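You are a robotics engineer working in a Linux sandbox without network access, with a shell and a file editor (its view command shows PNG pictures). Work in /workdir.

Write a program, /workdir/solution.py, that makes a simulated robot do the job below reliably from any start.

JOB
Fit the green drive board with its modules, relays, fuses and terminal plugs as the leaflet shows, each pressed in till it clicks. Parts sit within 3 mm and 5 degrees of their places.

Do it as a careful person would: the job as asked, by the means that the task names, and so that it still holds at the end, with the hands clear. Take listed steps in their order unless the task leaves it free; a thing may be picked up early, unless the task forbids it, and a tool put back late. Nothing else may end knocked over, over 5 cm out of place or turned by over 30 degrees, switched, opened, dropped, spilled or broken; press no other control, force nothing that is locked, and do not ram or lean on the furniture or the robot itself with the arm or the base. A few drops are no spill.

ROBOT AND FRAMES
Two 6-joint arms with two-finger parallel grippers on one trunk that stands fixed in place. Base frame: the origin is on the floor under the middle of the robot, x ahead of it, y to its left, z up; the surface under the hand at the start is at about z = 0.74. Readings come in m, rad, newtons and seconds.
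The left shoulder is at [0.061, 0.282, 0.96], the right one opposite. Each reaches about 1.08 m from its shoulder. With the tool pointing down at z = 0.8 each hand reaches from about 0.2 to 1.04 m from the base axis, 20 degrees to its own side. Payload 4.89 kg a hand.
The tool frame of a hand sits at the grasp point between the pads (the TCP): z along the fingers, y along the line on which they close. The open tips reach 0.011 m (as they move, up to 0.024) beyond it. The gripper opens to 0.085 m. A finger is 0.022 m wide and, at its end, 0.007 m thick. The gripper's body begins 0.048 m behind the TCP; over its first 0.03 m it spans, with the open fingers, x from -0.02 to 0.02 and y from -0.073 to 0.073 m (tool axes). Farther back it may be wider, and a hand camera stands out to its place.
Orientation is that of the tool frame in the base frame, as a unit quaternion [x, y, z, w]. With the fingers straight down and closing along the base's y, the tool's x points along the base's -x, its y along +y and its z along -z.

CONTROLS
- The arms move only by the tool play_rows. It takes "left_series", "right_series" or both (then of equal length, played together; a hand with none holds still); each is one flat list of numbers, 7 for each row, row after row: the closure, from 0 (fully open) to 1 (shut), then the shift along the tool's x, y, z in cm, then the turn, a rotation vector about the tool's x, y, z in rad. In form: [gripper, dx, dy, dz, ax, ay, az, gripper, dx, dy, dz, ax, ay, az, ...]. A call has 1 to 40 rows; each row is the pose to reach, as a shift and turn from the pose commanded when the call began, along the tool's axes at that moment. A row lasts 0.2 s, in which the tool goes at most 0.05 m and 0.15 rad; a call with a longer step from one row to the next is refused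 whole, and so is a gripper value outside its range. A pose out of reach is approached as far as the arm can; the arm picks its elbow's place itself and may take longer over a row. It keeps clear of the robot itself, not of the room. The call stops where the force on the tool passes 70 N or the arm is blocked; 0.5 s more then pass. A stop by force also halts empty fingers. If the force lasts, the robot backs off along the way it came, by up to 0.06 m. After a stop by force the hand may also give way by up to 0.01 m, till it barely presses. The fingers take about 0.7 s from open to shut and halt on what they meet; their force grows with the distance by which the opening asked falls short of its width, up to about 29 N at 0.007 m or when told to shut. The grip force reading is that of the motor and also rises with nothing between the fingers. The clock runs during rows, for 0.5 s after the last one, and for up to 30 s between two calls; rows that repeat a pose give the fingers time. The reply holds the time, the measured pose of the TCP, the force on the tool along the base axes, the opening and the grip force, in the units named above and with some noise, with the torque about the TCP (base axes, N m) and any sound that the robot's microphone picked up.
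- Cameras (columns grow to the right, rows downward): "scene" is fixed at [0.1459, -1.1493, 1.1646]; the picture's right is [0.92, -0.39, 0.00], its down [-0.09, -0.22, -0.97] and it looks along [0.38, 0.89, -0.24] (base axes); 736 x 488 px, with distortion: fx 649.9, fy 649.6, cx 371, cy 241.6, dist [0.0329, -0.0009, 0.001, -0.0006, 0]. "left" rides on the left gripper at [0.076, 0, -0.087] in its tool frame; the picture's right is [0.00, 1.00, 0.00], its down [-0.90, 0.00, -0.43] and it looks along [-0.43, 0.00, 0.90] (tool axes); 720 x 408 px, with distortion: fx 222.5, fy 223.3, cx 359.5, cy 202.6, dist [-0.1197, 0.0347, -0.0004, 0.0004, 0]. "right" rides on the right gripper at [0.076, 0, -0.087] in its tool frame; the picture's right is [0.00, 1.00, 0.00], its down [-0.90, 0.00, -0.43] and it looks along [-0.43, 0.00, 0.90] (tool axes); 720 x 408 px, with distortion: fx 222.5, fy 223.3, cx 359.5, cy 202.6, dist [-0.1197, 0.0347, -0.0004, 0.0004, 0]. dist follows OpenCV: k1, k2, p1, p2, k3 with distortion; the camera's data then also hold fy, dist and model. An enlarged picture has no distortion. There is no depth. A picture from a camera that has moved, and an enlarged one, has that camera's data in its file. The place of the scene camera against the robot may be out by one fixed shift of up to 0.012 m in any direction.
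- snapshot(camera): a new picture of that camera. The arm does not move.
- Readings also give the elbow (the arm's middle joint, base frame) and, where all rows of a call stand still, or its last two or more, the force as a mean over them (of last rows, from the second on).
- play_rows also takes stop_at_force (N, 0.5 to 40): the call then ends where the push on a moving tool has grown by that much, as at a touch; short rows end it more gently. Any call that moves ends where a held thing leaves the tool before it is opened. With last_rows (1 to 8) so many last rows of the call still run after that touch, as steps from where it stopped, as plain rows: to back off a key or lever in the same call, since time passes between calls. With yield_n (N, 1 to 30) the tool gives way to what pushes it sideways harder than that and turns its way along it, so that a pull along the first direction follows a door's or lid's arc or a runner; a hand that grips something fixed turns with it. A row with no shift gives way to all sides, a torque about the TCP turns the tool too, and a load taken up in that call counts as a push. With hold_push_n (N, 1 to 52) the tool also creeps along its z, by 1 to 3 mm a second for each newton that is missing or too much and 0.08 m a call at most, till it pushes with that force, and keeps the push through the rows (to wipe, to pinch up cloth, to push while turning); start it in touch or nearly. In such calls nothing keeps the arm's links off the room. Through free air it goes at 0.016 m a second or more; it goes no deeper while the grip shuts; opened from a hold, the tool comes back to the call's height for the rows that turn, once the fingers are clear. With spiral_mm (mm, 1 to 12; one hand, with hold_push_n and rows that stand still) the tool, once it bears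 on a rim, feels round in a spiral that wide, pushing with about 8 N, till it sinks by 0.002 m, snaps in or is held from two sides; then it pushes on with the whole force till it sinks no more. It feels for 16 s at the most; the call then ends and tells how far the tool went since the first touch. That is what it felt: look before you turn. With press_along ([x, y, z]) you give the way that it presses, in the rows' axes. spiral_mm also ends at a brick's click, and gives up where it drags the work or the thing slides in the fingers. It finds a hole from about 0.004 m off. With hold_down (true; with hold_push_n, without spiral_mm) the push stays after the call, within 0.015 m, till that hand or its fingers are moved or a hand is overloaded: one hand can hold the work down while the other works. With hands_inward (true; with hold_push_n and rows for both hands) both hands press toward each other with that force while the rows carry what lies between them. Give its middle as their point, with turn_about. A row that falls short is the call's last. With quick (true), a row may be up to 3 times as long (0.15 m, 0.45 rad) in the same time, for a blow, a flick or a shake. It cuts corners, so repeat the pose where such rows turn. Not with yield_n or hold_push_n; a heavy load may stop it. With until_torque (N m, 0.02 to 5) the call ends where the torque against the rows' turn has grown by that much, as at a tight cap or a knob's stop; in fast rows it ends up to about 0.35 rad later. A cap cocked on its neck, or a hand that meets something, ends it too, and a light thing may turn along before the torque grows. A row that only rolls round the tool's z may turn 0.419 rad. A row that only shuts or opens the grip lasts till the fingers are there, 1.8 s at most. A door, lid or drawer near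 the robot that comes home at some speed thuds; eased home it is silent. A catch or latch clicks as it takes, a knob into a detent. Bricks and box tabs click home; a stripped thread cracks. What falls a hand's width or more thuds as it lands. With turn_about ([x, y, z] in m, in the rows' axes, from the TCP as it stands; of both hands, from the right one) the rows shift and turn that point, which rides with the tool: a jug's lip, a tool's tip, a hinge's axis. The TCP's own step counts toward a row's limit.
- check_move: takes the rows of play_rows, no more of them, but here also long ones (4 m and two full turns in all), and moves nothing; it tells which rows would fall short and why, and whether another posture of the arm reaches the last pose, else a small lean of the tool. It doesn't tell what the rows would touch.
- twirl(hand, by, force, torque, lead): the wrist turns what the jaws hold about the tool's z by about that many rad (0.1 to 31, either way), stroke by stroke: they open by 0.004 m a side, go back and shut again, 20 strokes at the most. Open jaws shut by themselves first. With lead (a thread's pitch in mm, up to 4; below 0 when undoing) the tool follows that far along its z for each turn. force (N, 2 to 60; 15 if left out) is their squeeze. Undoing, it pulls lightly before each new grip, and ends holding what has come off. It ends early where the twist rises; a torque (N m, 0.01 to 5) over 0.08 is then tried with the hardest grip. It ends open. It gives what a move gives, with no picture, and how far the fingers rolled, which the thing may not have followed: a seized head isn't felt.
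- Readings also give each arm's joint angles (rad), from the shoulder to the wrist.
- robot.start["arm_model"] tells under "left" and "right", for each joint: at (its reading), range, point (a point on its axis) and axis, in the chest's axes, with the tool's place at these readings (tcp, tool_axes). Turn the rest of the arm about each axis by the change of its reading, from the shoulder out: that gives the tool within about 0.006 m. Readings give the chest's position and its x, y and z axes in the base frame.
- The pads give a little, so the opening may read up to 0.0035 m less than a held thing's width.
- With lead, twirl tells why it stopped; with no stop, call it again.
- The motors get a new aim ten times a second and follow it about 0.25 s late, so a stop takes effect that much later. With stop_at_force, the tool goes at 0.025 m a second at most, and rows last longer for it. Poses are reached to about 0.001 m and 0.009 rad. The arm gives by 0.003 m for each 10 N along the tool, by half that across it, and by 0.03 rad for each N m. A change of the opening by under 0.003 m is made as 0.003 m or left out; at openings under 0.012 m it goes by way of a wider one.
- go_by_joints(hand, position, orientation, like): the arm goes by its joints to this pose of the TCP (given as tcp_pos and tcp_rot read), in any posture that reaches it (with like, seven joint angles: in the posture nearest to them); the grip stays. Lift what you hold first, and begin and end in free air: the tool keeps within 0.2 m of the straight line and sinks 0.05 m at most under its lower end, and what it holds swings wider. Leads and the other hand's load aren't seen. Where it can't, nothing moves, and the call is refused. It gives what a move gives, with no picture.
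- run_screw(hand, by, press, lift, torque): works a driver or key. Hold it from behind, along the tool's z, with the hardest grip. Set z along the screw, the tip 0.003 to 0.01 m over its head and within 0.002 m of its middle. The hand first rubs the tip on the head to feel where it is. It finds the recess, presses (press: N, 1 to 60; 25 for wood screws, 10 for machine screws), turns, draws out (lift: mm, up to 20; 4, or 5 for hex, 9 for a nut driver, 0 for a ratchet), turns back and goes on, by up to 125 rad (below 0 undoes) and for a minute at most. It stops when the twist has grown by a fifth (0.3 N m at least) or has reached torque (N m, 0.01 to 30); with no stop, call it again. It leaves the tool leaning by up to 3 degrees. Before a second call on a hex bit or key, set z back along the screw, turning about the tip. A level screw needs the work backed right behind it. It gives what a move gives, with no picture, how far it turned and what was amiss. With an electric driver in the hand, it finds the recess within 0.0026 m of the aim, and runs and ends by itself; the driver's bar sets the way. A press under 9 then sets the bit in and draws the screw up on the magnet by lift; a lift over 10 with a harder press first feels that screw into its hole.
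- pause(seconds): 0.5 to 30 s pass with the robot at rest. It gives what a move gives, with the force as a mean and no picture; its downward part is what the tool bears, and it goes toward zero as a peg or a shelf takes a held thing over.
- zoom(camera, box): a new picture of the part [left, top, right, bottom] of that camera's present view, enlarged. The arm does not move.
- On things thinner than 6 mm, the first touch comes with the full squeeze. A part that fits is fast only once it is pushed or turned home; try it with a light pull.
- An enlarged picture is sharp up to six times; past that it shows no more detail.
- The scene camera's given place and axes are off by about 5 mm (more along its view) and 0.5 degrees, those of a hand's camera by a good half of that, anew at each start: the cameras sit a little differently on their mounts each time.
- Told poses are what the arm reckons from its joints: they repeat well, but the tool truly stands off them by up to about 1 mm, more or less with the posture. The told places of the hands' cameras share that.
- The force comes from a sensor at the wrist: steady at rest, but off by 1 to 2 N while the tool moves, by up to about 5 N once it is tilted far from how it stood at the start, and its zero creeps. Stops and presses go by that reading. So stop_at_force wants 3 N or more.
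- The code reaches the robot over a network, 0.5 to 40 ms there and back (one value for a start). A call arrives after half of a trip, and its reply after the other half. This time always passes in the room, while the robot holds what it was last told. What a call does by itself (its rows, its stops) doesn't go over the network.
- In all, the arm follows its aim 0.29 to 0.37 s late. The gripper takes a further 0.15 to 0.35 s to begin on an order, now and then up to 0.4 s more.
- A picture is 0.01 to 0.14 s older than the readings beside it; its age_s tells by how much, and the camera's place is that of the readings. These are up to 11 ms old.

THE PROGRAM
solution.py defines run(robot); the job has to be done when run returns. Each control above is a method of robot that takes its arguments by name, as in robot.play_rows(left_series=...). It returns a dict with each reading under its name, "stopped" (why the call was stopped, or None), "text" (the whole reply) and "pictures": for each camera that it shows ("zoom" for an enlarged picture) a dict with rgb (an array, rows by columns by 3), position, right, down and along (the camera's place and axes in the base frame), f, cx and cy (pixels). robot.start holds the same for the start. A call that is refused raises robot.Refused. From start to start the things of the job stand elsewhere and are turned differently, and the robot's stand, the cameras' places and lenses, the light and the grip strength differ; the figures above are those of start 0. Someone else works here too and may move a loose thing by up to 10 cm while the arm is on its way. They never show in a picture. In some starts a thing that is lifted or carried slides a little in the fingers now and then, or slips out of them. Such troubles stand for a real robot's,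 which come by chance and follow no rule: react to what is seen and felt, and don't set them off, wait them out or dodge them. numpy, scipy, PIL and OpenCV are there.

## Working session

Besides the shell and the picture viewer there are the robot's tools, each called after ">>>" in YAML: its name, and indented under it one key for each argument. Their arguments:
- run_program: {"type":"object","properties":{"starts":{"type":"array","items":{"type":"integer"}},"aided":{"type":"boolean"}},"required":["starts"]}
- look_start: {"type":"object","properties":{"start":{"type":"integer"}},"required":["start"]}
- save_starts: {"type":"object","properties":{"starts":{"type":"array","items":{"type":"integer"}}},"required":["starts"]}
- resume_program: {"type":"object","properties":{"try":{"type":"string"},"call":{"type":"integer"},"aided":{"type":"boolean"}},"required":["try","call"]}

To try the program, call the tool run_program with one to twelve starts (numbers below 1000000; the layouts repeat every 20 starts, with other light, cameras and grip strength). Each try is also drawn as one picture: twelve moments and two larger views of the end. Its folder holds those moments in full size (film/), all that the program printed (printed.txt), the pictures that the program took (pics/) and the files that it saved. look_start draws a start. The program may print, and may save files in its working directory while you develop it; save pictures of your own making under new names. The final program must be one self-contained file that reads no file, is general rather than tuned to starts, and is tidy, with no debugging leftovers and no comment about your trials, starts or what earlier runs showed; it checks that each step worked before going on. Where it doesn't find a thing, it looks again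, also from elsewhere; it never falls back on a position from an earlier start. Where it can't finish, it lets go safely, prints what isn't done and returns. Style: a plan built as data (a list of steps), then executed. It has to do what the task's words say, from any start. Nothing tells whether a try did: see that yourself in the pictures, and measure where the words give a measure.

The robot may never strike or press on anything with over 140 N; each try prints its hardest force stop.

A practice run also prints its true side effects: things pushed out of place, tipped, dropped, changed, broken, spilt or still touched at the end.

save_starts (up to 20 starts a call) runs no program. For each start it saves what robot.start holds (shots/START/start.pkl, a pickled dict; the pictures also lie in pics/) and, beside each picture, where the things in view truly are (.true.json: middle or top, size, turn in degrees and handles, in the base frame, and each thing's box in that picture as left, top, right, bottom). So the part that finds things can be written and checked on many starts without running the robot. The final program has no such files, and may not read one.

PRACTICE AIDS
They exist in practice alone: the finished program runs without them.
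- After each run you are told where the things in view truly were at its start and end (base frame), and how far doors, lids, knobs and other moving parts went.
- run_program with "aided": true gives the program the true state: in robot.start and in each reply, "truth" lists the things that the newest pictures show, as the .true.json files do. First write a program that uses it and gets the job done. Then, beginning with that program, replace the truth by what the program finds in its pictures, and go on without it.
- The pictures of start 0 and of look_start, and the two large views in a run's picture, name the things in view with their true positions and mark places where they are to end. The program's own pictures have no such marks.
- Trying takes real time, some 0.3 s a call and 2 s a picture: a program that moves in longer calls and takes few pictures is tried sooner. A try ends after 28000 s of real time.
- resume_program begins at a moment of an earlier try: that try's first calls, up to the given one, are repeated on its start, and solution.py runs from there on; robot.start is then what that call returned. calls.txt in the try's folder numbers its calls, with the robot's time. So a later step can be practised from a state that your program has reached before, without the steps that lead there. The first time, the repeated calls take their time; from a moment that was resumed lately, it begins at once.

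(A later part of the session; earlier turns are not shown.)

>>> run_program:
  starts: [110,111,112,113,114,115,116,117,118,119]
  aided: false

```text
start 110: the program ran to its end; ended at 1498 s after 641 calls; force stops 0; side effects: none; picture: runs/022_start110/film.png
truly, at the start (base frame, m): drive board middle [0.57, 0.109, 0.754], turned -77.0 degrees; bridge module middle [0.397, 0.154, 0.753], turned 142.0 degrees; bridge module middle [0.743, -0.188, 0.753], turned -71.0 degrees; controller module middle [0.486, 0.354, 0.749], turned -84.0 degrees; converter module middle [0.433, -0.089, 0.75], turned -107.0 degrees; radio module middle [0.639, 0.306, 0.749], turned -41.0 degrees; grey relay middle [0.626, 0.376, 0.753], turned -100.0 degrees; grey relay middle [0.52, -0.188, 0.753], turned -101.0 degrees; yellow fuse middle [0.334, 0.075, 0.744], turned -127.0 degrees; pink fuse middle [0.402, 0.021, 0.744], turned -158.0 degrees; green terminal plug middle [0.752, -0.085, 0.747], turned -5.0 degrees; green terminal plug middle [0.475, -0.186, 0.747], turned -170.0 degrees; orange terminal plug middle [0.739, 0.124, 0.747], turned 50.0 degrees; green axle collar middle [0.495, 0.48, 0.749], turned -90.0 degrees; brass thumb nut middle [0.565, 0.46, 0.747], turned -90.0 degrees; fuse stand middle [0.66, -0.115, 0.747], turned -90.0 degrees
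truly, at the end (base frame, m): drive board middle [0.57, 0.109, 0.754], turned -77.0 degrees; bridge module middle [0.568, 0.126, 0.773], turned -77.0 degrees; bridge module middle [0.555, 0.182, 0.773], turned -77.0 degrees; controller module middle [0.509, 0.166, 0.769], turned -77.0 degrees; converter module middle [0.524, 0.103, 0.769], turned -77.0 degrees; radio module middle [0.535, 0.055, 0.778], turned -77.0 degrees; grey relay middle [0.591, 0.028, 0.776], turned -77.0 degrees; grey relay middle [0.58, 0.073, 0.776], turned -77.0 degrees; yellow fuse middle [0.626, 0.087, 0.774], turned 103.0 degrees; pink fuse middle [0.544, 0.016, 0.774], turned 103.0 degrees; green terminal plug middle [0.615, 0.137, 0.771], turned -77.0 degrees; green terminal plug middle [0.602, 0.193, 0.771], turned 103.0 degrees; orange terminal plug middle [0.638, 0.039, 0.771], turned -77.0 degrees; blue bearing bridge middle [0.495, 0.695, 0.755], turned -90.0 degrees; yellow axle collar middle [0.5, 0.54, 0.744], turned -90.0 degrees; bridge rest middle [0.495, 0.695, 0.746], turned -90.0 degrees
fitted: controller module
fitted: converter module
fitted: radio module
fitted: bridge module L
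fitted: bridge module R
fitted: relay K1
fitted: relay K2
fitted: pink fuse (4 A)
fitted: yellow fuse (20 A)
fitted: orange plug (12 V IN)
fitted: green plug (MOTOR L)
fitted: green plug (MOTOR R)

start 111: the program ran to its end; ended at 1593 s after 721 calls; force stops 1, the hardest at 70 N; side effects: none; picture: runs/022_start111/film.png
truly, at the start (base frame, m): drive board middle [0.438, 0.097, 0.754], turned -91.0 degrees; bridge module middle [0.55, 0.299, 0.753], turned -49.0 degrees; bridge module middle [0.586, 0.002, 0.753], turned -14.0 degrees; controller module middle [0.644, 0.37, 0.749], turned -156.0 degrees; converter module middle [0.483, -0.183, 0.75], turned 24.0 degrees; radio module middle [0.555, 0.183, 0.749], turned 103.0 degrees; grey relay middle [0.611, 0.1, 0.753], turned -171.0 degrees; grey relay middle [0.357, -0.111, 0.753], turned -46.0 degrees; yellow fuse middle [0.637, 0.163, 0.744], turned 110.0 degrees; pink fuse middle [0.622, -0.231, 0.744], turned 82.0 degrees; green terminal plug middle [0.695, 0.193, 0.747], turned 24.0 degrees; green terminal plug middle [0.556, -0.076, 0.747], turned 31.0 degrees; orange terminal plug middle [0.556, 0.087, 0.747], turned 65.0 degrees; black post sleeve middle [0.65, 0.465, 0.759], turned -90.0 degrees; brass thumb nut middle [0.565, 0.46, 0.747], turned -90.0 degrees; green axle collar middle [0.495, 0.48, 0.749], turned -90.0 degrees
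truly, at the end (base frame, m): drive board middle [0.438, 0.097, 0.754], turned -90.0 degrees; bridge module middle [0.441, 0.172, 0.773], turned -90.0 degrees; bridge module middle [0.44, 0.114, 0.773], turned -90.0 degrees; controller module middle [0.393, 0.167, 0.769], turned -90.0 degrees; converter module middle [0.392, 0.102, 0.769], turned -91.0 degrees; radio module middle [0.392, 0.054, 0.777], turned -91.0 degrees; grey relay middle [0.44, 0.06, 0.776], turned -91.0 degrees; grey relay middle [0.439, 0.014, 0.776], turned -90.0 degrees; yellow fuse middle [0.488, 0.062, 0.774], turned 90.0 degrees; pink fuse middle [0.391, 0.013, 0.774], turned 90.0 degrees; green terminal plug middle [0.488, 0.113, 0.771], turned -90.0 degrees; green terminal plug middle [0.489, 0.172, 0.771], turned 89.0 degrees; orange terminal plug middle [0.487, 0.014, 0.771], turned 89.0 degrees; blue bearing bridge middle [0.495, 0.695, 0.755], turned -90.0 degrees; yellow axle collar middle [0.5, 0.54, 0.744], turned -90.0 degrees; bridge rest middle [0.495, 0.695, 0.746], turned -90.0 degrees
fitted: controller module
fitted: converter module
radio module: the part does not go into its place in the board
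fitted: radio module
fitted: bridge module L
fitted: bridge module R
fitted: relay K1
fitted: relay K2
fitted: pink fuse (4 A)
fitted: yellow fuse (20 A)
orange plug (12 V IN): the part slipped out of the fingers
fitted: orange plug (12 V IN)
fitted: green plug (MOTOR L)
green plug (MOTOR R): the part slipped out of the fingers
fitted: green plug (MOTOR R)

start 112: the program ran to its end; ended at 1280 s after 579 calls; force stops 0; side effects: none; picture: runs/022_start112/film.png
truly, at the start (base frame, m): drive board middle [0.703, 0.097, 0.754], turned -90.0 degrees; bridge module middle [0.83, 0.228, 0.753], turned -118.0 degrees; bridge module middle [0.474, 0.06, 0.753], turned 116.0 degrees; controller module middle [0.735, 0.411, 0.749], turned 174.0 degrees; converter module middle [0.839, -0.031, 0.75], turned 92.0 degrees; radio module middle [0.744, 0.311, 0.749], turned 159.0 degrees; grey relay middle [0.642, 0.369, 0.753], turned 109.0 degrees; grey relay middle [0.784, -0.21, 0.753], turned -138.0 degrees; yellow fuse middle [0.548, 0.095, 0.744], turned -40.0 degrees; pink fuse middle [0.672, -0.198, 0.744], turned 159.0 degrees; green terminal plug middle [0.841, 0.068, 0.747], turned 176.0 degrees; green terminal plug middle [0.487, -0.211, 0.747], turned -3.0 degrees; orange terminal plug middle [0.474, 0.117, 0.747], turned -106.0 degrees; fuse stand middle [0.76, -0.115, 0.747], turned -90.0 degrees; green axle collar middle [0.595, 0.48, 0.749], turned -90.0 degrees; brass thumb nut middle [0.665, 0.46, 0.747], turned -90.0 degrees
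truly, at the end (base frame, m): drive board middle [0.704, 0.097, 0.754], turned -90.0 degrees; bridge module middle [0.705, 0.114, 0.773], turned -89.0 degrees; bridge module middle [0.705, 0.172, 0.773], turned -90.0 degrees; controller module middle [0.657, 0.167, 0.769], turned -90.0 degrees; converter module middle [0.658, 0.102, 0.769], turned -89.0 degrees; radio module middle [0.658, 0.053, 0.778], turned -90.0 degrees; grey relay middle [0.706, 0.06, 0.776], turned -90.0 degrees; grey relay middle [0.706, 0.014, 0.776], turned -90.0 degrees; yellow fuse middle [0.754, 0.064, 0.774], turned 90.0 degrees; pink fuse middle [0.658, 0.012, 0.774], turned 90.0 degrees; green terminal plug middle [0.753, 0.172, 0.771], turned 91.0 degrees; green terminal plug middle [0.753, 0.115, 0.771], turned 90.0 degrees; orange terminal plug middle [0.754, 0.015, 0.771], turned -90.0 degrees; blue bearing bridge middle [0.595, 0.695, 0.755], turned -90.0 degrees; yellow axle collar middle [0.6, 0.54, 0.744], turned -90.0 degrees; bridge rest middle [0.595, 0.695, 0.746], turned -90.0 degrees
controller module: the fingers did not close on the part as expected
fitted: controller module
fitted: converter module
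fitted: radio module
fitted: bridge module L
fitted: bridge module R
fitted: relay K1
fitted: relay K2
fitted: pink fuse (4 A)
fitted: yellow fuse (20 A)
fitted: orange plug (12 V IN)
fitted: green plug (MOTOR L)
fitted: green plug (MOTOR R)

start 113: the program ran to its end; ended at 1480 s after 637 calls; force stops 0; side effects: none; picture: runs/022_start113/film.png
truly, at the start (base frame, m): drive board middle [0.755, -0.025, 0.754], turned -90.0 degrees; bridge module middle [0.746, 0.272, 0.753], turned 170.0 degrees; bridge module middle [0.894, -0.079, 0.753], turned 3.0 degrees; controller module middle [0.754, 0.167, 0.749], turned 48.0 degrees; converter module middle [0.632, -0.182, 0.75], turned -125.0 degrees; radio module middle [0.668, 0.155, 0.749], turned -97.0 degrees; grey relay middle [0.891, -0.015, 0.753], turned 75.0 degrees; grey relay middle [0.99, -0.281, 0.753], turned -65.0 degrees; yellow fuse middle [0.824, -0.311, 0.744], turned -13.0 degrees; pink fuse middle [0.718, -0.335, 0.744], turned -173.0 degrees; green terminal plug middle [0.815, 0.147, 0.747], turned -162.0 degrees; green terminal plug middle [0.912, -0.17, 0.747], turned 133.0 degrees; orange terminal plug middle [0.591, 0.322, 0.747], turned -47.0 degrees; fuse stand middle [0.86, -0.215, 0.747], turned -90.0 degrees; green axle collar middle [0.695, 0.38, 0.749], turned -90.0 degrees; brass thumb nut middle [0.765, 0.36, 0.747], turned -90.0 degrees
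truly, at the end (base frame, m): drive board middle [0.755, -0.025, 0.754], turned -90.0 degrees; bridge module middle [0.756, 0.05, 0.773], turned -90.0 degrees; bridge module middle [0.757, -0.007, 0.773], turned -89.0 degrees; controller module middle [0.709, 0.045, 0.769], turned -89.0 degrees; converter module middle [0.709, -0.02, 0.769], turned -90.0 degrees; radio module middle [0.709, -0.069, 0.777], turned -90.0 degrees; grey relay middle [0.758, -0.108, 0.776], turned -90.0 degrees; grey relay middle [0.757, -0.062, 0.776], turned -90.0 degrees; yellow fuse middle [0.805, -0.058, 0.774], turned 90.0 degrees; pink fuse middle [0.71, -0.11, 0.774], turned 90.0 degrees; green terminal plug middle [0.805, -0.007, 0.771], turned 90.0 degrees; green terminal plug middle [0.804, 0.051, 0.771], turned -90.0 degrees; orange terminal plug middle [0.806, -0.107, 0.771], turned -90.0 degrees; blue bearing bridge middle [0.695, 0.595, 0.755], turned -90.0 degrees; bridge rest middle [0.695, 0.595, 0.746], turned -90.0 degrees
fitted: controller module
fitted: converter module
fitted: radio module
bridge module L: the part is not where it was
fitted: bridge module L
fitted: bridge module R
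fitted: relay K1
fitted: relay K2
fitted: pink fuse (4 A)
fitted: yellow fuse (20 A)
fitted: orange plug (12 V IN)
fitted: green plug (MOTOR L)
fitted: green plug (MOTOR R)

start 114: the program ran to its end; ended at 1217 s after 551 calls; force stops 0; side effects: none; picture: runs/022_start114/film.png
truly, at the start (base frame, m): drive board middle [0.625, -0.055, 0.754], turned -90.0 degrees; bridge module middle [0.756, -0.039, 0.753], turned 30.0 degrees; bridge module middle [0.433, -0.139, 0.753], turned -38.0 degrees; controller module middle [0.414, -0.022, 0.749], turned 52.0 degrees; converter module middle [0.566, -0.288, 0.75], turned -148.0 degrees; radio module middle [0.481, -0.009, 0.749], turned -17.0 degrees; grey relay middle [0.558, 0.191, 0.753], turned -46.0 degrees; grey relay middle [0.768, -0.316, 0.753], turned -18.0 degrees; yellow fuse middle [0.442, -0.265, 0.744], turned 79.0 degrees; pink fuse middle [0.609, -0.211, 0.744], turned 35.0 degrees; green terminal plug middle [0.666, 0.094, 0.747], turned 91.0 degrees; green terminal plug middle [0.472, 0.073, 0.747], turned 154.0 degrees; orange terminal plug middle [0.425, 0.077, 0.747], turned 119.0 degrees; black post sleeve middle [0.7, 0.315, 0.759], turned -90.0 degrees; black post sleeve middle [0.69, 0.375, 0.759], turned -90.0 degrees; brass thumb nut middle [0.615, 0.31, 0.747], turned -90.0 degrees
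truly, at the end (base frame, m): drive board middle [0.625, -0.055, 0.754], turned -90.0 degrees; bridge module middle [0.627, -0.038, 0.773], turned -90.0 degrees; bridge module middle [0.627, 0.02, 0.773], turned -90.0 degrees; controller module middle [0.579, 0.015, 0.769], turned -90.0 degrees; converter module middle [0.579, -0.05, 0.769], turned -90.0 degrees; radio module middle [0.579, -0.099, 0.778], turned -90.0 degrees; grey relay middle [0.627, -0.092, 0.776], turned -90.0 degrees; grey relay middle [0.627, -0.138, 0.776], turned -90.0 degrees; yellow fuse middle [0.675, -0.089, 0.774], turned 90.0 degrees; pink fuse middle [0.579, -0.14, 0.774], turned 90.0 degrees; green terminal plug middle [0.675, 0.02, 0.771], turned 90.0 degrees; green terminal plug middle [0.675, -0.038, 0.771], turned 90.0 degrees; orange terminal plug middle [0.675, -0.138, 0.771], turned 90.0 degrees; blue bearing bridge middle [0.545, 0.545, 0.755], turned -90.0 degrees; bridge rest middle [0.545, 0.545, 0.746], turned -90.0 degrees; black banana plug middle [0.578, -0.616, 0.747], turned -90.0 degrees
fitted: controller module
fitted: converter module
fitted: radio module
fitted: bridge module L
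fitted: bridge module R
fitted: relay K1
fitted: relay K2
fitted: pink fuse (4 A)
fitted: yellow fuse (20 A)
orange plug (12 V IN): the fingers did not close on the part as expected
fitted: orange plug (12 V IN)
fitted: green plug (MOTOR L)
fitted: green plug (MOTOR R)

start 115: the program ran to its end; ended at 1278 s after 568 calls; force stops 0; side effects: none; picture: runs/022_start115/film.png
truly, at the start (base frame, m): drive board middle [0.575, -0.105, 0.754], turned -90.0 degrees; bridge module middle [0.657, 0.116, 0.753], turned 53.0 degrees; bridge module middle [0.716, -0.164, 0.753], turned -9.0 degrees; controller module middle [0.551, 0.153, 0.749], turned 166.0 degrees; converter module middle [0.52, -0.289, 0.75], turned 20.0 degrees; radio module middle [0.407, 0.071, 0.749], turned 50.0 degrees; grey relay middle [0.577, 0.074, 0.753], turned -167.0 degrees; grey relay middle [0.683, -0.414, 0.753], turned -20.0 degrees; yellow fuse middle [0.696, 0.032, 0.744], turned 170.0 degrees; pink fuse middle [0.434, -0.159, 0.744], turned -146.0 degrees; green terminal plug middle [0.44, -0.077, 0.747], turned -22.0 degrees; green terminal plug middle [0.607, -0.355, 0.747], turned 101.0 degrees; orange terminal plug middle [0.715, 0.093, 0.747], turned -86.0 degrees; fuse stand middle [0.66, -0.315, 0.747], turned -90.0 degrees; brass thumb nut middle [0.565, 0.26, 0.747], turned -90.0 degrees; black post sleeve middle [0.65, 0.265, 0.759], turned -90.0 degrees
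truly, at the end (base frame, m): drive board middle [0.575, -0.105, 0.754], turned -90.0 degrees; bridge module middle [0.577, -0.03, 0.773], turned -90.0 degrees; bridge module middle [0.577, -0.088, 0.773], turned -90.0 degrees; controller module middle [0.529, -0.035, 0.769], turned -90.0 degrees; converter module middle [0.529, -0.1, 0.769], turned -90.0 degrees; radio module middle [0.529, -0.149, 0.778], turned -90.0 degrees; grey relay middle [0.577, -0.142, 0.776], turned -90.0 degrees; grey relay middle [0.577, -0.188, 0.776], turned -90.0 degrees; yellow fuse middle [0.625, -0.139, 0.774], turned 90.0 degrees; pink fuse middle [0.529, -0.19, 0.774], turned 90.0 degrees; green terminal plug middle [0.625, -0.03, 0.771], turned -90.0 degrees; green terminal plug middle [0.625, -0.088, 0.771], turned -90.0 degrees; orange terminal plug middle [0.625, -0.188, 0.771], turned -90.0 degrees; blue bearing bridge middle [0.495, 0.495, 0.755], turned -90.0 degrees; black banana plug middle [0.528, -0.666, 0.747], turned -90.0 degrees; bridge rest middle [0.495, 0.495, 0.746], turned -90.0 degrees
fitted: controller module
fitted: converter module
fitted: radio module
fitted: bridge module L
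fitted: bridge module R
fitted: relay K1
fitted: relay K2
fitted: pink fuse (4 A)
fitted: yellow fuse (20 A)
fitted: orange plug (12 V IN)
fitted: green plug (MOTOR L)
fitted: green plug (MOTOR R)

start 116: the program ran to its end; ended at 1473 s after 677 calls; force stops 0; side effects: none; picture: runs/022_start116/film.png
truly, at the start (base frame, m): drive board middle [0.64, -0.04, 0.754], turned -178.0 degrees; bridge module middle [0.587, -0.265, 0.753], turned -46.0 degrees; bridge module middle [0.448, -0.051, 0.753], turned 69.0 degrees; controller module middle [0.556, 0.123, 0.749], turned 85.0 degrees; converter module middle [0.465, 0.098, 0.75], turned 164.0 degrees; radio module middle [0.763, 0.289, 0.749], turned 4.0 degrees; grey relay middle [0.478, 0.243, 0.753], turned -142.0 degrees; grey relay middle [0.583, -0.197, 0.753], turned -16.0 degrees; yellow fuse middle [0.672, -0.185, 0.744], turned 179.0 degrees; pink fuse middle [0.391, -0.261, 0.744], turned -61.0 degrees; green terminal plug middle [0.535, 0.263, 0.747], turned 178.0 degrees; green terminal plug middle [0.781, -0.288, 0.747], turned -173.0 degrees; orange terminal plug middle [0.724, 0.128, 0.747], turned 87.0 degrees; brass thumb nut middle [0.615, 0.31, 0.747], turned -90.0 degrees; black post sleeve middle [0.7, 0.315, 0.759], turned -90.0 degrees; black post sleeve middle [0.69, 0.375, 0.759], turned -90.0 degrees
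truly, at the end (base frame, m): drive board middle [0.641, -0.04, 0.754], turned -178.0 degrees; bridge module middle [0.716, -0.039, 0.773], turned -178.0 degrees; bridge module middle [0.658, -0.041, 0.773], turned -178.0 degrees; controller module middle [0.709, 0.009, 0.769], turned -178.0 degrees; converter module middle [0.644, 0.006, 0.769], turned -178.0 degrees; radio module middle [0.595, 0.005, 0.778], turned -178.0 degrees; grey relay middle [0.604, -0.043, 0.776], turned -178.0 degrees; grey relay middle [0.558, -0.045, 0.776], turned -178.0 degrees; yellow fuse middle [0.609, -0.091, 0.774], turned -178.0 degrees; pink fuse middle [0.554, 0.003, 0.774], turned -178.0 degrees; green terminal plug middle [0.718, -0.087, 0.771], turned 2.0 degrees; green terminal plug middle [0.66, -0.089, 0.771], turned -178.0 degrees; orange terminal plug middle [0.56, -0.093, 0.771], turned 2.0 degrees; blue bearing bridge middle [0.545, 0.545, 0.755], turned -90.0 degrees; bridge rest middle [0.545, 0.545, 0.746], turned -90.0 degrees; black banana plug middle [0.578, -0.616, 0.747], turned -90.0 degrees
fitted: controller module
fitted: converter module
fitted: radio module
fitted: bridge module L
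fitted: bridge module R
fitted: relay K1
fitted: relay K2
pink fuse (4 A): the part slipped out of the fingers
fitted: pink fuse (4 A)
fitted: yellow fuse (20 A)
fitted: orange plug (12 V IN)
fitted: green plug (MOTOR L)
fitted: green plug (MOTOR R)

start 117: the program ran to its end; ended at 1496 s after 661 calls; force stops 0; side effects: none; picture: runs/022_start117/film.png
truly, at the start (base frame, m): drive board middle [0.617, -0.044, 0.754], turned -91.0 degrees; bridge module middle [0.569, 0.129, 0.753], turned -30.0 degrees; bridge module middle [0.761, -0.056, 0.753], turned 140.0 degrees; controller module middle [0.482, 0.006, 0.749], turned -73.0 degrees; converter module middle [0.425, -0.311, 0.75], turned 26.0 degrees; radio module middle [0.764, 0.106, 0.749], turned 23.0 degrees; grey relay middle [0.407, 0.002, 0.753], turned -55.0 degrees; grey relay middle [0.781, -0.175, 0.753], turned -85.0 degrees; yellow fuse middle [0.75, 0.014, 0.744], turned 62.0 degrees; pink fuse middle [0.769, -0.294, 0.744], turned -84.0 degrees; green terminal plug middle [0.611, 0.187, 0.747], turned -4.0 degrees; green terminal plug middle [0.487, -0.117, 0.747], turned 163.0 degrees; orange terminal plug middle [0.635, 0.131, 0.747], turned -64.0 degrees; fuse stand middle [0.71, -0.265, 0.747], turned -90.0 degrees; green axle collar middle [0.545, 0.33, 0.749], turned -90.0 degrees; brass thumb nut middle [0.615, 0.31, 0.747], turned -90.0 degrees
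truly, at the end (base frame, m): drive board middle [0.617, -0.044, 0.754], turned -91.0 degrees; bridge module middle [0.62, -0.028, 0.773], turned -91.0 degrees; bridge module middle [0.621, 0.03, 0.773], turned -91.0 degrees; controller module middle [0.573, 0.027, 0.769], turned -91.0 degrees; converter module middle [0.571, -0.038, 0.769], turned -91.0 degrees; radio module middle [0.57, -0.087, 0.777], turned -91.0 degrees; grey relay middle [0.618, -0.081, 0.776], turned -91.0 degrees; grey relay middle [0.617, -0.127, 0.776], turned -91.0 degrees; yellow fuse middle [0.666, -0.079, 0.774], turned 89.0 degrees; pink fuse middle [0.569, -0.128, 0.774], turned 89.0 degrees; green terminal plug middle [0.668, -0.029, 0.771], turned -91.0 degrees; green terminal plug middle [0.669, 0.03, 0.771], turned -91.0 degrees; orange terminal plug middle [0.665, -0.129, 0.771], turned -91.0 degrees; blue bearing bridge middle [0.545, 0.545, 0.755], turned -90.0 degrees; bridge rest middle [0.545, 0.545, 0.746], turned -90.0 degrees; black banana plug middle [0.578, -0.616, 0.747], turned -90.0 degrees
fitted: controller module
fitted: converter module
fitted: radio module
fitted: bridge module L
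fitted: bridge module R
fitted: relay K1
fitted: relay K2
fitted: pink fuse (4 A)
yellow fuse (20 A): the part slipped out of the fingers
yellow fuse (20 A): the part does not go into its place in the fuse stand
fitted: yellow fuse (20 A)
fitted: orange plug (12 V IN)
fitted: green plug (MOTOR L)
fitted: green plug (MOTOR R)

start 118: the program ran to its end; ended at 1890 s after 793 calls; force stops 0; side effects: none; picture: runs/022_start118/film.png
truly, at the start (base frame, m): drive board middle [0.434, -0.073, 0.754], turned -178.0 degrees; bridge module middle [0.761, 0.099, 0.753], turned 60.0 degrees; bridge module middle [0.593, -0.148, 0.753], turned -151.0 degrees; controller module middle [0.637, 0.147, 0.749], turned 117.0 degrees; converter module middle [0.678, 0.045, 0.75], turned 147.0 degrees; radio module middle [0.512, 0.178, 0.749], turned -8.0 degrees; grey relay middle [0.592, 0.235, 0.753], turned 152.0 degrees; grey relay middle [0.684, -0.076, 0.753], turned -147.0 degrees; yellow fuse middle [0.784, -0.005, 0.744], turned -155.0 degrees; pink fuse middle [0.785, -0.072, 0.744], turned 116.0 degrees; green terminal plug middle [0.608, -0.074, 0.747], turned 40.0 degrees; green terminal plug middle [0.576, -0.397, 0.747], turned -106.0 degrees; orange terminal plug middle [0.599, 0.065, 0.747], turned -93.0 degrees; black post sleeve middle [0.7, 0.315, 0.759], turned -90.0 degrees; black post sleeve middle [0.69, 0.375, 0.759], turned -90.0 degrees; brass thumb nut middle [0.615, 0.31, 0.747], turned -90.0 degrees
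truly, at the end (base frame, m): drive board middle [0.434, -0.073, 0.754], turned -178.0 degrees; bridge module middle [0.451, -0.075, 0.773], turned -178.0 degrees; bridge module middle [0.509, -0.073, 0.773], turned -178.0 degrees; controller module middle [0.503, -0.025, 0.769], turned -178.0 degrees; converter module middle [0.438, -0.028, 0.769], turned -178.0 degrees; radio module middle [0.389, -0.029, 0.778], turned -178.0 degrees; grey relay middle [0.351, -0.078, 0.776], turned -178.0 degrees; grey relay middle [0.397, -0.077, 0.776], turned -178.0 degrees; yellow fuse middle [0.402, -0.125, 0.774], turned -178.0 degrees; pink fuse middle [0.347, -0.03, 0.774], turned -178.0 degrees; green terminal plug middle [0.453, -0.123, 0.771], turned 2.0 degrees; green terminal plug middle [0.511, -0.121, 0.771], turned 2.0 degrees; orange terminal plug middle [0.353, -0.126, 0.771], turned 2.0 degrees; blue bearing bridge middle [0.545, 0.545, 0.755], turned -90.0 degrees; bridge rest middle [0.545, 0.545, 0.746], turned -90.0 degrees; black banana plug middle [0.578, -0.616, 0.747], turned -90.0 degrees
controller module: the fingers did not close on the part as expected
fitted: controller module
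fitted: converter module
fitted: radio module
bridge module L: the part slipped out of the fingers
bridge module L: the part does not go into its place in the board
bridge module L: the part does not go into its place in the board
fitted: bridge module L
fitted: bridge module R
fitted: relay K1
relay K2: the part slipped out of the fingers
fitted: relay K2
fitted: pink fuse (4 A)
fitted: yellow fuse (20 A)
orange plug (12 V IN): the part slipped out of the fingers
fitted: orange plug (12 V IN)
fitted: green plug (MOTOR L)
fitted: green plug (MOTOR R)

start 119: the program ran to its end; ended at 1355 s after 584 calls; force stops 0; side effects: none; picture: runs/022_start119/film.png
truly, at the start (base frame, m): drive board middle [0.564, -0.078, 0.754], turned -88.0 degrees; bridge module middle [0.503, 0.107, 0.753], turned -132.0 degrees; bridge module middle [0.399, -0.095, 0.753], turned 47.0 degrees; controller module middle [0.414, 0.03, 0.749], turned -37.0 degrees; converter module middle [0.72, -0.329, 0.75], turned 84.0 degrees; radio module middle [0.405, 0.173, 0.749], turned 104.0 degrees; grey relay middle [0.551, 0.194, 0.753], turned 136.0 degrees; grey relay middle [0.797, -0.425, 0.753], turned 148.0 degrees; yellow fuse middle [0.686, -0.078, 0.744], turned -67.0 degrees; pink fuse middle [0.706, -0.186, 0.744], turned 114.0 degrees; green terminal plug middle [0.649, 0.104, 0.747], turned -84.0 degrees; green terminal plug middle [0.562, -0.313, 0.747], turned -50.0 degrees; orange terminal plug middle [0.581, 0.116, 0.747], turned -73.0 degrees; black post sleeve middle [0.65, 0.265, 0.759], turned -90.0 degrees; black post sleeve middle [0.64, 0.325, 0.759], turned -90.0 degrees; fuse stand middle [0.66, -0.315, 0.747], turned -90.0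 degrees
truly, at the end (base frame, m): drive board middle [0.564, -0.078, 0.754], turned -88.0 degrees; bridge module middle [0.565, -0.061, 0.773], turned -87.0 degrees; bridge module middle [0.563, -0.003, 0.773], turned -88.0 degrees; controller module middle [0.515, -0.01, 0.769], turned -88.0 degrees; converter module middle [0.518, -0.075, 0.769], turned -88.0 degrees; radio module middle [0.52, -0.124, 0.777], turned -88.0 degrees; grey relay middle [0.57, -0.161, 0.776], turned -87.0 degrees; grey relay middle [0.568, -0.115, 0.776], turned -87.0 degrees; yellow fuse middle [0.615, -0.11, 0.774], turned 92.0 degrees; pink fuse middle [0.522, -0.165, 0.774], turned 92.0 degrees; green terminal plug middle [0.613, -0.059, 0.771], turned 93.0 degrees; green terminal plug middle [0.611, -0.001, 0.771], turned 92.0 degrees; orange terminal plug middle [0.618, -0.159, 0.771], turned -88.0 degrees; blue bearing bridge middle [0.495, 0.495, 0.755], turned -90.0 degrees; black banana plug middle [0.528, -0.665, 0.747], turned -90.0 degrees; bridge rest middle [0.495, 0.495, 0.746], turned -90.0 degrees
fitted: controller module
fitted: converter module
fitted: radio module
fitted: bridge module L
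fitted: bridge module R
fitted: relay K1
fitted: relay K2
pink fuse (4 A): the fingers did not close on the part as expected
fitted: pink fuse (4 A)
fitted: yellow fuse (20 A)
fitted: orange plug (12 V IN)
fitted: green plug (MOTOR L)
fitted: green plug (MOTOR R)
```

```bash
cd /workdir && ls runs/022_start111 runs/022_start111/film | head -50; grep -n -i -E "stop|force" runs/022_start111/calls.txt | head -20; head -5 runs/022_start111/calls.txt; grep -n "PLAN" solution.py | head; sed -n '/^PLAN/,/^]/p' solution.py
```

```text
runs/022_start111:
calls.txt
film
film.png
pics
printed.txt
solution.py

runs/022_start111/film:
00_0s.png
01_52s.png
02_114s.png
03_173s.png
04_245s.png
05_381s.png
06_540s.png
07_828s.png
08_969s.png
09_1139s.png
10_1410s.png
11_1593s.png
1 1.7 s play_rows
2 4.2 s play_rows
3 4.2 s zoom
4 6.5 s play_rows
5 6.5 s zoom
22:PLAN = [
340:    for step in PLAN:
1880:        for step in PLAN:
1886:        print(f"stopped, as {trouble}; not fitted:", ", ".join(step.name for step in PLAN if step not in job.fitted))
PLAN = [
    Step("controller module", "controller", -70, -46),
    Step("converter module", "converter", -5, -46),
    Step("radio module", "radio", 44, -46),
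    Step("bridge module L", "bridge", -75, 2),
    Step("bridge module R", "bridge", -17, 2),
    Step("relay K1", "relay", 37, 2),
    Step("relay K2", "relay", 83, 2),
    Step("pink fuse (4 A)", "pink fuse", 85, -46),
    Step("yellow fuse (20 A)", "yellow fuse", 34, 50),
    Step("orange plug (12 V IN)", "orange plug", 83, 50),
    Step("green plug (MOTOR L)", "green plug", -75, 50),
    Step("green plug (MOTOR R)", "green plug", -17, 50),
]
```

View /workdir/runs/022_start111/film.png

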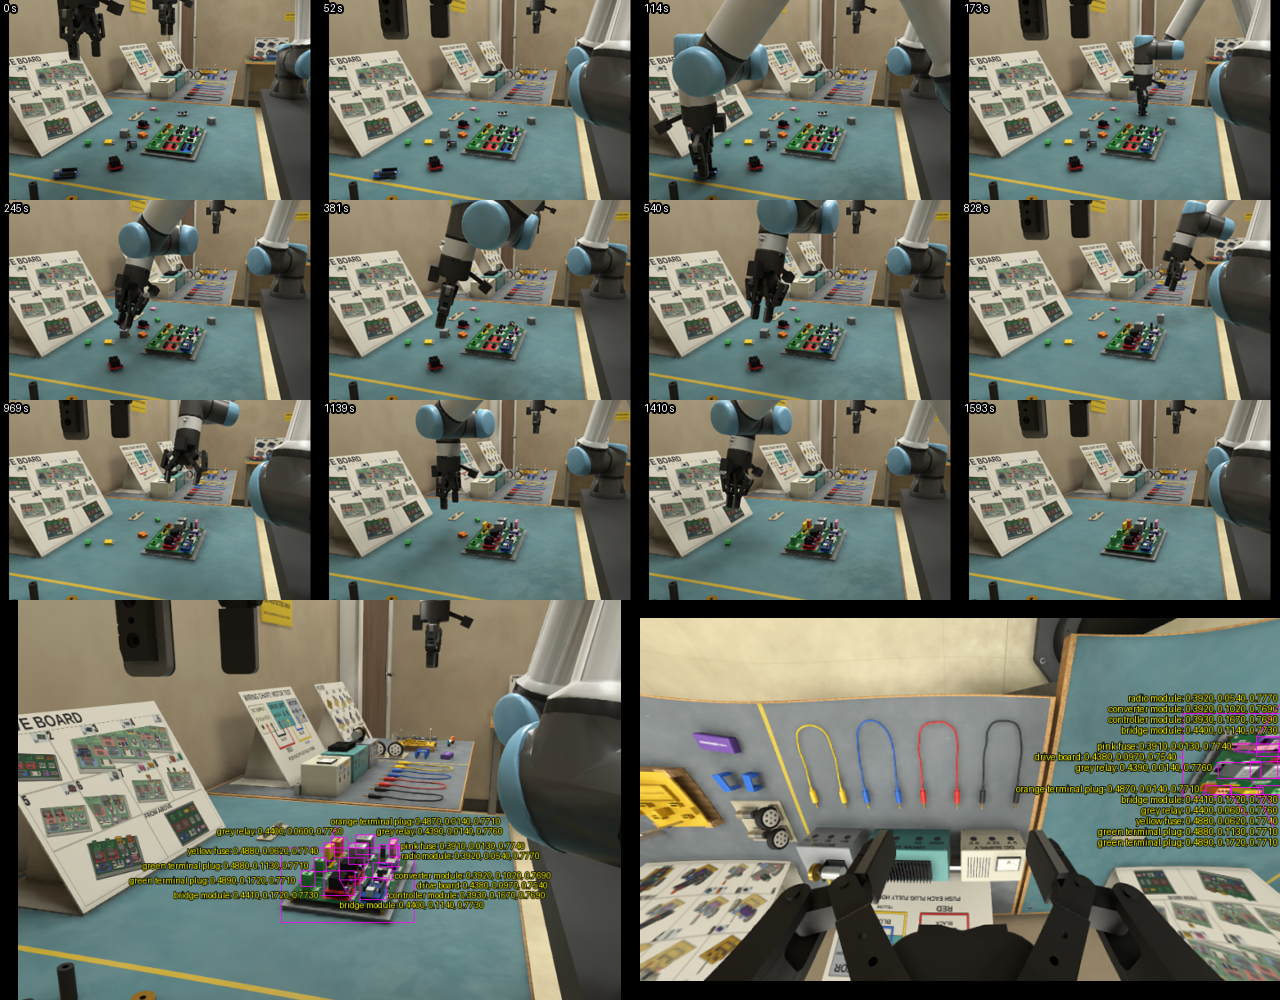

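```bash
cd /workdir && cat runs/022_start111/printed.txt; ls runs/022_start111/pics | wc -l; ls runs/022_start111/pics | head -80; sed -n 95,260p runs/022_start111/calls.txt | awk '{printf "%s:%s:%s  ", $1,$2,$4} END{print ""}'
```

```text
fitted: controller module
fitted: converter module
radio module: the part does not go into its place in the board
fitted: radio module
fitted: bridge module L
fitted: bridge module R
fitted: relay K1
fitted: relay K2
fitted: pink fuse (4 A)
fitted: yellow fuse (20 A)
orange plug (12 V IN): the part slipped out of the fingers
fitted: orange plug (12 V IN)
fitted: green plug (MOTOR L)
green plug (MOTOR R): the part slipped out of the fingers
fitted: green plug (MOTOR R)
382
000_left.json
000_left.png
000_right.json
000_right.png
000_scene.json
000_scene.png
003_zoom.json
003_zoom.png
006_zoom.json
006_zoom.png
008_zoom.json
008_zoom.png
012_zoom.json
012_zoom.png
014_zoom.json
014_zoom.png
016_zoom.json
016_zoom.png
020_zoom.json
020_zoom.png
023_zoom.json
023_zoom.png
025_zoom.json
025_zoom.png
028_zoom.json
028_zoom.png
034_zoom.json
034_zoom.png
036_zoom.json
036_zoom.png
039_zoom.json
039_zoom.png
041_zoom.json
041_zoom.png
045_zoom.json
045_zoom.png
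048_zoom.json
048_zoom.png
052_zoom.json
052_zoom.png
054_zoom.json
054_zoom.png
060_zoom.json
060_zoom.png
068_zoom.json
068_zoom.png
069_zoom.json
069_zoom.png
079_zoom.json
079_zoom.png
081_zoom.json
081_zoom.png
086_zoom.json
086_zoom.png
089_zoom.json
089_zoom.png
092_zoom.json
092_zoom.png
099_zoom.json
099_zoom.png
100_zoom.json
100_zoom.png
110_zoom.json
110_zoom.png
113_zoom.json
113_zoom.png
119_zoom.json
119_zoom.png
121_zoom.json
121_zoom.png
124_zoom.json
124_zoom.png
131_zoom.json
131_zoom.png
132_zoom.json
132_zoom.png
141_zoom.json
141_zoom.png
144_zoom.json
144_zoom.png
95:219.7:zoom  96:222.1:play_rows  97:222.1:zoom  98:225.4:play_rows  99:230.5:play_rows  100:230.5:zoom  101:231.9:play_rows  102:236.1:play_rows  103:237.8:play_rows  104:239.2:play_rows  105:243.3:play_rows  106:243.4:zoom  107:243.5:zoom  108:244.8:play_rows  109:248.3:play_rows  110:250.2:play_rows  111:251.4:play_rows  112:253.5:play_rows  113:255.2:play_rows  114:257.4:play_rows  115:257.5:zoom  116:261.4:play_rows  117:261.5:zoom  118:265.0:play_rows  119:270.5:play_rows  120:270.5:zoom  121:271.9:play_rows  122:276.1:play_rows  123:277.4:play_rows  124:278.9:play_rows  125:282.9:play_rows  126:283.0:zoom  127:283.1:zoom  128:284.4:play_rows  129:287.9:play_rows  130:289.8:play_rows  131:291.1:play_rows  132:293.1:play_rows  133:294.8:play_rows  134:298.2:play_rows  135:298.3:zoom  136:302.2:play_rows  137:302.3:zoom  138:304.9:play_rows  139:307.7:play_rows  140:307.8:zoom  141:309.1:play_rows  142:313.1:play_rows  143:314.6:play_rows  144:316.1:play_rows  145:319.8:play_rows  146:319.8:zoom  147:320.3:zoom  148:322.1:play_rows  149:324.4:play_rows  150:327.3:play_rows  151:328.8:play_rows  152:330.4:play_rows  153:330.5:zoom  154:331.0:zoom  155:332.6:play_rows  156:335.1:play_rows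  157:338.1:play_rows  158:339.6:play_rows  159:341.3:play_rows  160:341.3:zoom  161:341.8:zoom  162:343.6:play_rows  163:346.0:play_rows  164:349.1:play_rows  165:350.6:play_rows  166:352.3:play_rows  167:352.3:zoom  168:352.9:zoom  169:354.6:play_rows  170:357.1:play_rows  171:360.1:play_rows  172:361.6:play_rows  173:364.1:play_rows  174:365.6:play_rows  175:369.7:play_rows  176:371.4:play_rows  177:372.6:play_rows  178:374.5:play_rows  179:376.6:play_rows  180:376.6:zoom  181:380.9:play_rows  182:380.9:zoom  183:390.7:play_rows  184:395.6:play_rows  185:395.6:zoom  186:400.1:play_rows  187:400.1:zoom  188:408.5:play_rows  189:408.5:zoom  190:413.2:play_rows  191:413.2:zoom  192:419.9:play_rows  193:423.0:play_rows  194:423.0:zoom  195:424.3:play_rows  196:428.6:play_rows  197:430.1:play_rows  198:431.5:play_rows  199:435.6:play_rows  200:435.6:zoom  201:437.2:zoom  202:438.5:play_rows  203:442.0:play_rows  204:444.0:play_rows  205:445.6:play_rows  206:447.7:play_rows  207:449.6:play_rows  208:452.3:play_rows  209:452.3:zoom  210:456.3:play_rows  211:456.3:zoom  212:458.9:play_rows  213:464.4:play_rows  214:465.7:play_rows  215:465.7:zoom  216:467.0:play_rows  217:471.3:play_rows  218:472.8:play_rows  219:474.2:play_rows  220:479.5:play_rows  221:479.5:zoom  222:479.6:zoom  223:481.4:play_rows  224:483.9:play_rows  225:488.1:play_rows  226:489.8:play_rows  227:491.8:play_rows  228:493.3:play_rows  229:498.8:play_rows  230:501.5:play_rows  231:501.5:zoom  232:506.3:play_rows  233:506.3:zoom  234:507.9:play_rows  235:517.9:play_rows  236:519.1:play_rows  237:523.2:play_rows  238:523.2:zoom  239:527.9:play_rows  240:527.9:zoom  241:540.0:play_rows  242:542.7:play_rows  243:542.7:zoom  244:544.1:play_rows  245:547.9:play_rows  246:549.2:play_rows  247:550.6:play_rows  248:554.1:play_rows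  249:554.1:zoom  250:554.4:zoom  251:556.2:play_rows  252:558.7:play_rows  253:562.6:play_rows  254:563.8:play_rows  255:565.9:play_rows  256:567.4:play_rows  257:569.9:play_rows  258:569.9:zoom  259:574.8:play_rows  260:574.8:zoom  
```

```bash
cd /workdir && sed -n 1090,1260p solution.py
```

```text
TRAVEL_HEIGHT = 0.068  # all that travels stays this far over the bench: above the tallest fitted part
GAPS = (12 * MM, 7 * MM, 4.5 * MM)  # how much wider than a part the fingers open, as there is room
GUARD_FORCE = 5


def carried(width, load):
    """Points of the hand and its load, in the tool's frame."""
    points = gripper_points(round(width / MM))
    return points if load is None else np.vstack([points, load])


class Arm:
    def __init__(self, robot, side):
        self.robot, self.side, self.sign = robot, side, 1 if side == "left" else -1
        self.closure, self.camera, self.lens = 0.0, Camera(), robot.start["pictures"][side]
        self.bias = np.zeros(3)  # added to the tool's readings, so that they agree with its camera's
        self.read(robot.start)
        self.agree_with(self.lens, 1.0)
        self.aim = self.tool  # the commanded pose, from which rows count; the tool stands up to a millimetre off it
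        self.mount = inverse(self.tool) @ camera_frame(self.lens)
        self.park = pose(DOWN, (0.4, 0.6 * self.sign, 1.08))
        self.keep_out = [(SHOULDER * (1, -self.sign, 1), 0.32)]  # balls (middle, radius) in which the wrist cannot be

    def read(self, reply):
        rotation = Rotation.from_quat(reply[self.side + "_tcp_rot"]).as_matrix()
        self.tool = pose(rotation, reply[self.side + "_tcp_pos"] + self.bias)
        self.width = reply[self.side + "_gripper_width"]

    def agree_with(self, picture, share):
        change = share * (picture["position"] - apply(self.tool, CAMERA_PLACE))
        self.bias, self.tool = self.bias + change, shifted(self.tool, change)

    @property
    def holding(self):
        return self.closure == 1 and self.width > 3 * MM

    def play(self, poses, closure=None, **options):
        keeps_hold = self.holding and closure is None
        self.closure = self.closure if closure is None else closure
        rows = []
        for tool in poses:
            row = inverse(self.aim) @ tool
            rows += [self.closure, *row[:3, 3] * 100, *rotation_vector(row[:3, :3])]
        try:
            reply = self.robot.play_rows(**{self.side + "_series": [float(x) for x in rows]}, **options)
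        except self.robot.Refused as refusal:
            raise Trouble(f"a move was refused ({refusal})") from None
        self.read(reply)
        arrived = not reply["stopped"] and norm(self.tool[:3, 3] - poses[-1][:3, 3]) < 2 * MM
        self.aim = blend(poses[-1], self.tool, 0.3 if arrived else 1)
        if keeps_hold and not self.holding:
            raise Trouble("the part slipped out of the fingers")
        return reply

    def open(self, width=OPENING):
        self.play([self.aim], max(0.0, 1 - width / OPENING))

    def shut(self):
        self.play([self.aim], 1.0)

    def follow(self, poses, **options):
        """Goes through the poses in free air."""
        if poses is None:
            raise Trouble(f"the {self.side} arm has no way there")
        for k in range(0, len(poses), 22):
            stretch = poses[k:k + 22]
            reply = self.play(stretch + stretch[-1:] * 2, **options)
            if reply["stopped"]:
                raise Trouble(f"the {self.side} arm was stopped on its way ({reply['stopped']})")
            if norm(self.tool[:3, 3] - stretch[-1][:3, 3]) > 0.012 or angle_between(self.tool, stretch[-1]) > 0.03:
                self.keep_out.append((apply(poses[-1], -TOOL * Z), 0.09))
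                raise Trouble(f"the {self.side} arm fell short")

    def line(self, goal, pitch):
        count = min(int(max(norm(goal[:3, 3] - self.aim[:3, 3]) / pitch, angle_between(goal, self.aim) / 0.1)) + 1, 39)
        return [blend(self.aim, goal, k / count) for k in range(1, count + 1)]

    def feel(self, goal, pitch, force):
        """Goes straight down to the pose, till it pushes with this force; gives the reply."""
        drop = self.tool[2, 3] - goal[2, 3]
        heights = np.linspace(drop, 0, int(min(abs(drop) / pitch, 36)) + 2)
        reply = self.play([shifted(goal, Z * height) for height in (*heights[1:], 0)], stop_at_force=force)
        if not reply["stopped"] and self.tool[2, 3] > goal[2, 3] + 2 * MM and reply[self.side + "_force"][2] > 3:
            self.play([self.tool @ inverse(goal) @ self.tool])  # takes back the aim, which lies beyond the contact
        return reply

    def line_up(self, goal):
        """Comes to stand straight over the pose."""
        self.follow(self.line(shifted(goal, Z * (self.tool[2, 3] - goal[2, 3])), 0.01))

    def rise(self, by):
        """Goes straight up as far as it can reach, by this much at most."""
        ups = [shifted(self.aim, Z * by * share) for share in (1, 0.7, 0.4)]
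        self.follow(self.line(next((up for up in ups if joints(self.sign, up, SLACK) is not None), ups[-1]), 0.012))

    def headroom(self, tool, width, heights, load=None):
        """How far hand, wrist and load (points in the tool's frame) stay over the heights; -inf out of reach."""
        q = joints(self.sign, tool, SLACK)
        if q is None:
            return -np.inf
        points = np.vstack([apply(tool, carried(width, load)), wrist_points(self.sign, tool, q)])
        return (points[:, 2] - TABLE - heights[cells(points)]).min()

    def fits(self, tool, width, heights, clearance=CLEARANCE):
        return (joints(self.sign, tool) is not None and self.headroom(tool, width, heights) > clearance
                and all(norm(apply(tool, -TOOL * Z) - middle) > radius for middle, radius in self.keep_out))

    def intrusion(self, tool, heights, load):
        """By how much the pose is too low to travel through."""
        return max(0.0, 6 * MM - self.headroom(tool, self.width, heights, load),
                   self.aloft(tool, self.width, load)[2, 3] - tool[2, 3] - 4 * MM)

    def aloft(self, tool, width, load=None):
        """The pose, raised if need be till hand and load are at travelling height."""
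        low = apply(tool, carried(width, load))[:, 2].min()
        return shifted(tool, Z * max(0.0, TABLE + TRAVEL_HEIGHT - low))

    def travel(self, goal, heights, load=None):
        """Goes up as far as needed, across, and down to a pose in free air; feels its way if none is surely free."""
        hub = pose(DOWN, (0.55, 0.22 * self.sign, TABLE))
        back = [shifted(tool, (-0.1, 0, 0)) for tool in (self.tool, goal)]
        ways = []
        for vias, extra in product(([], [hub], back), (0, 0.012, 0.025, 0.05, 0.1, 0.16, 0.24)):
            stops = [self.aloft(tool, self.width, load) for tool in (self.tool, *vias, goal)]
            level = min(stop[2, 3] for stop in stops) + extra
            stops = [self.tool] + [shifted(stop, Z * max(0.0, level - stop[2, 3])) for stop in stops] + [goal]
            legs = [path(self.sign, a, b) for a, b in zip(stops, stops[1:])]
            if None not in legs:
                poses = [tool for leg in legs for tool in leg + leg[-1:] * (len(leg) > 1)]
                ways.append((sum(self.intrusion(tool, heights, load) for leg in legs[1:-1] for tool in leg), poses))
                if ways[-1][0] == 0:
                    return self.follow(poses)
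        _, poses = min((way for way in ways if way[0] < np.inf), key=lambda way: way[0], default=(0, None))
        return self.follow(poses, stop_at_force=GUARD_FORCE + 3)

    def viewpoint(self, target, heights, distance, slant, azimuth, sight=radians(10)):
        """A free pose from which the camera sees the target, sight off the tool's axis; as near as can be to
        the wanted slant from the vertical and azimuth. None if there is none."""
        options = product(steps(pi, pi / 9)[1:], (0, 0.2, 0.4, 0.6), (0, 0.04))
        for turned, more, farther in sorted(options, key=lambda o: abs(o[0]) + 6 * o[1] + 20 * o[2]):
            axes = turn((azimuth + turned) * Z) @ turn((sight - slant - more) * Y) @ DOWN
            ahead = (distance + farther) * np.array([-sin(sight), 0, cos(sight)])
            tool = pose(axes, target - axes @ (ahead + self.mount[:3, 3]))
            if self.fits(tool, self.width, heights, 15 * MM) and self.aloft(tool, self.width)[2, 3] == tool[2, 3]:
                return tool
        return None

    @property
    def azimuth(self):
        """The direction in which the camera looks."""
        return atan2(-self.tool[1, 0], -self.tool[0, 0])

    def photo(self, target, size):
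        """An enlarged picture around the target that is this high there."""
        lens, local = self.lens, apply(inverse(self.tool @ self.mount @ self.camera.offset), target)
        matrix = np.array([[lens["f"], 0, lens["cx"]], [0, lens.get("fy", lens["f"]), lens["cy"]], [0, 0, 1]])
        middle, _ = cv2.projectPoints(local[None], np.zeros(3), np.zeros(3), matrix, np.array(lens.get("dist", [])))
        whole = np.array(lens["rgb"].shape[1::-1])
        half = whole * np.clip(lens["f"] * size / local[2] / whole[1], 1 / 6, 0.8) / 2
        middle = np.clip(middle.ravel(), half, whole - half)
        reply = self.robot.zoom(camera=self.side, box=[int(round(x)) for x in (*(middle - half), *(middle + half))])
        self.agree_with(reply["pictures"]["zoom"], 0.12)
        return View(reply["pictures"]["zoom"], self.camera, self.tool, self.width)


# ---------------------------------------------------------------- choosing the next move of a part

class Fixture:
    """Something in which parts are set, and where it was last seen."""
```

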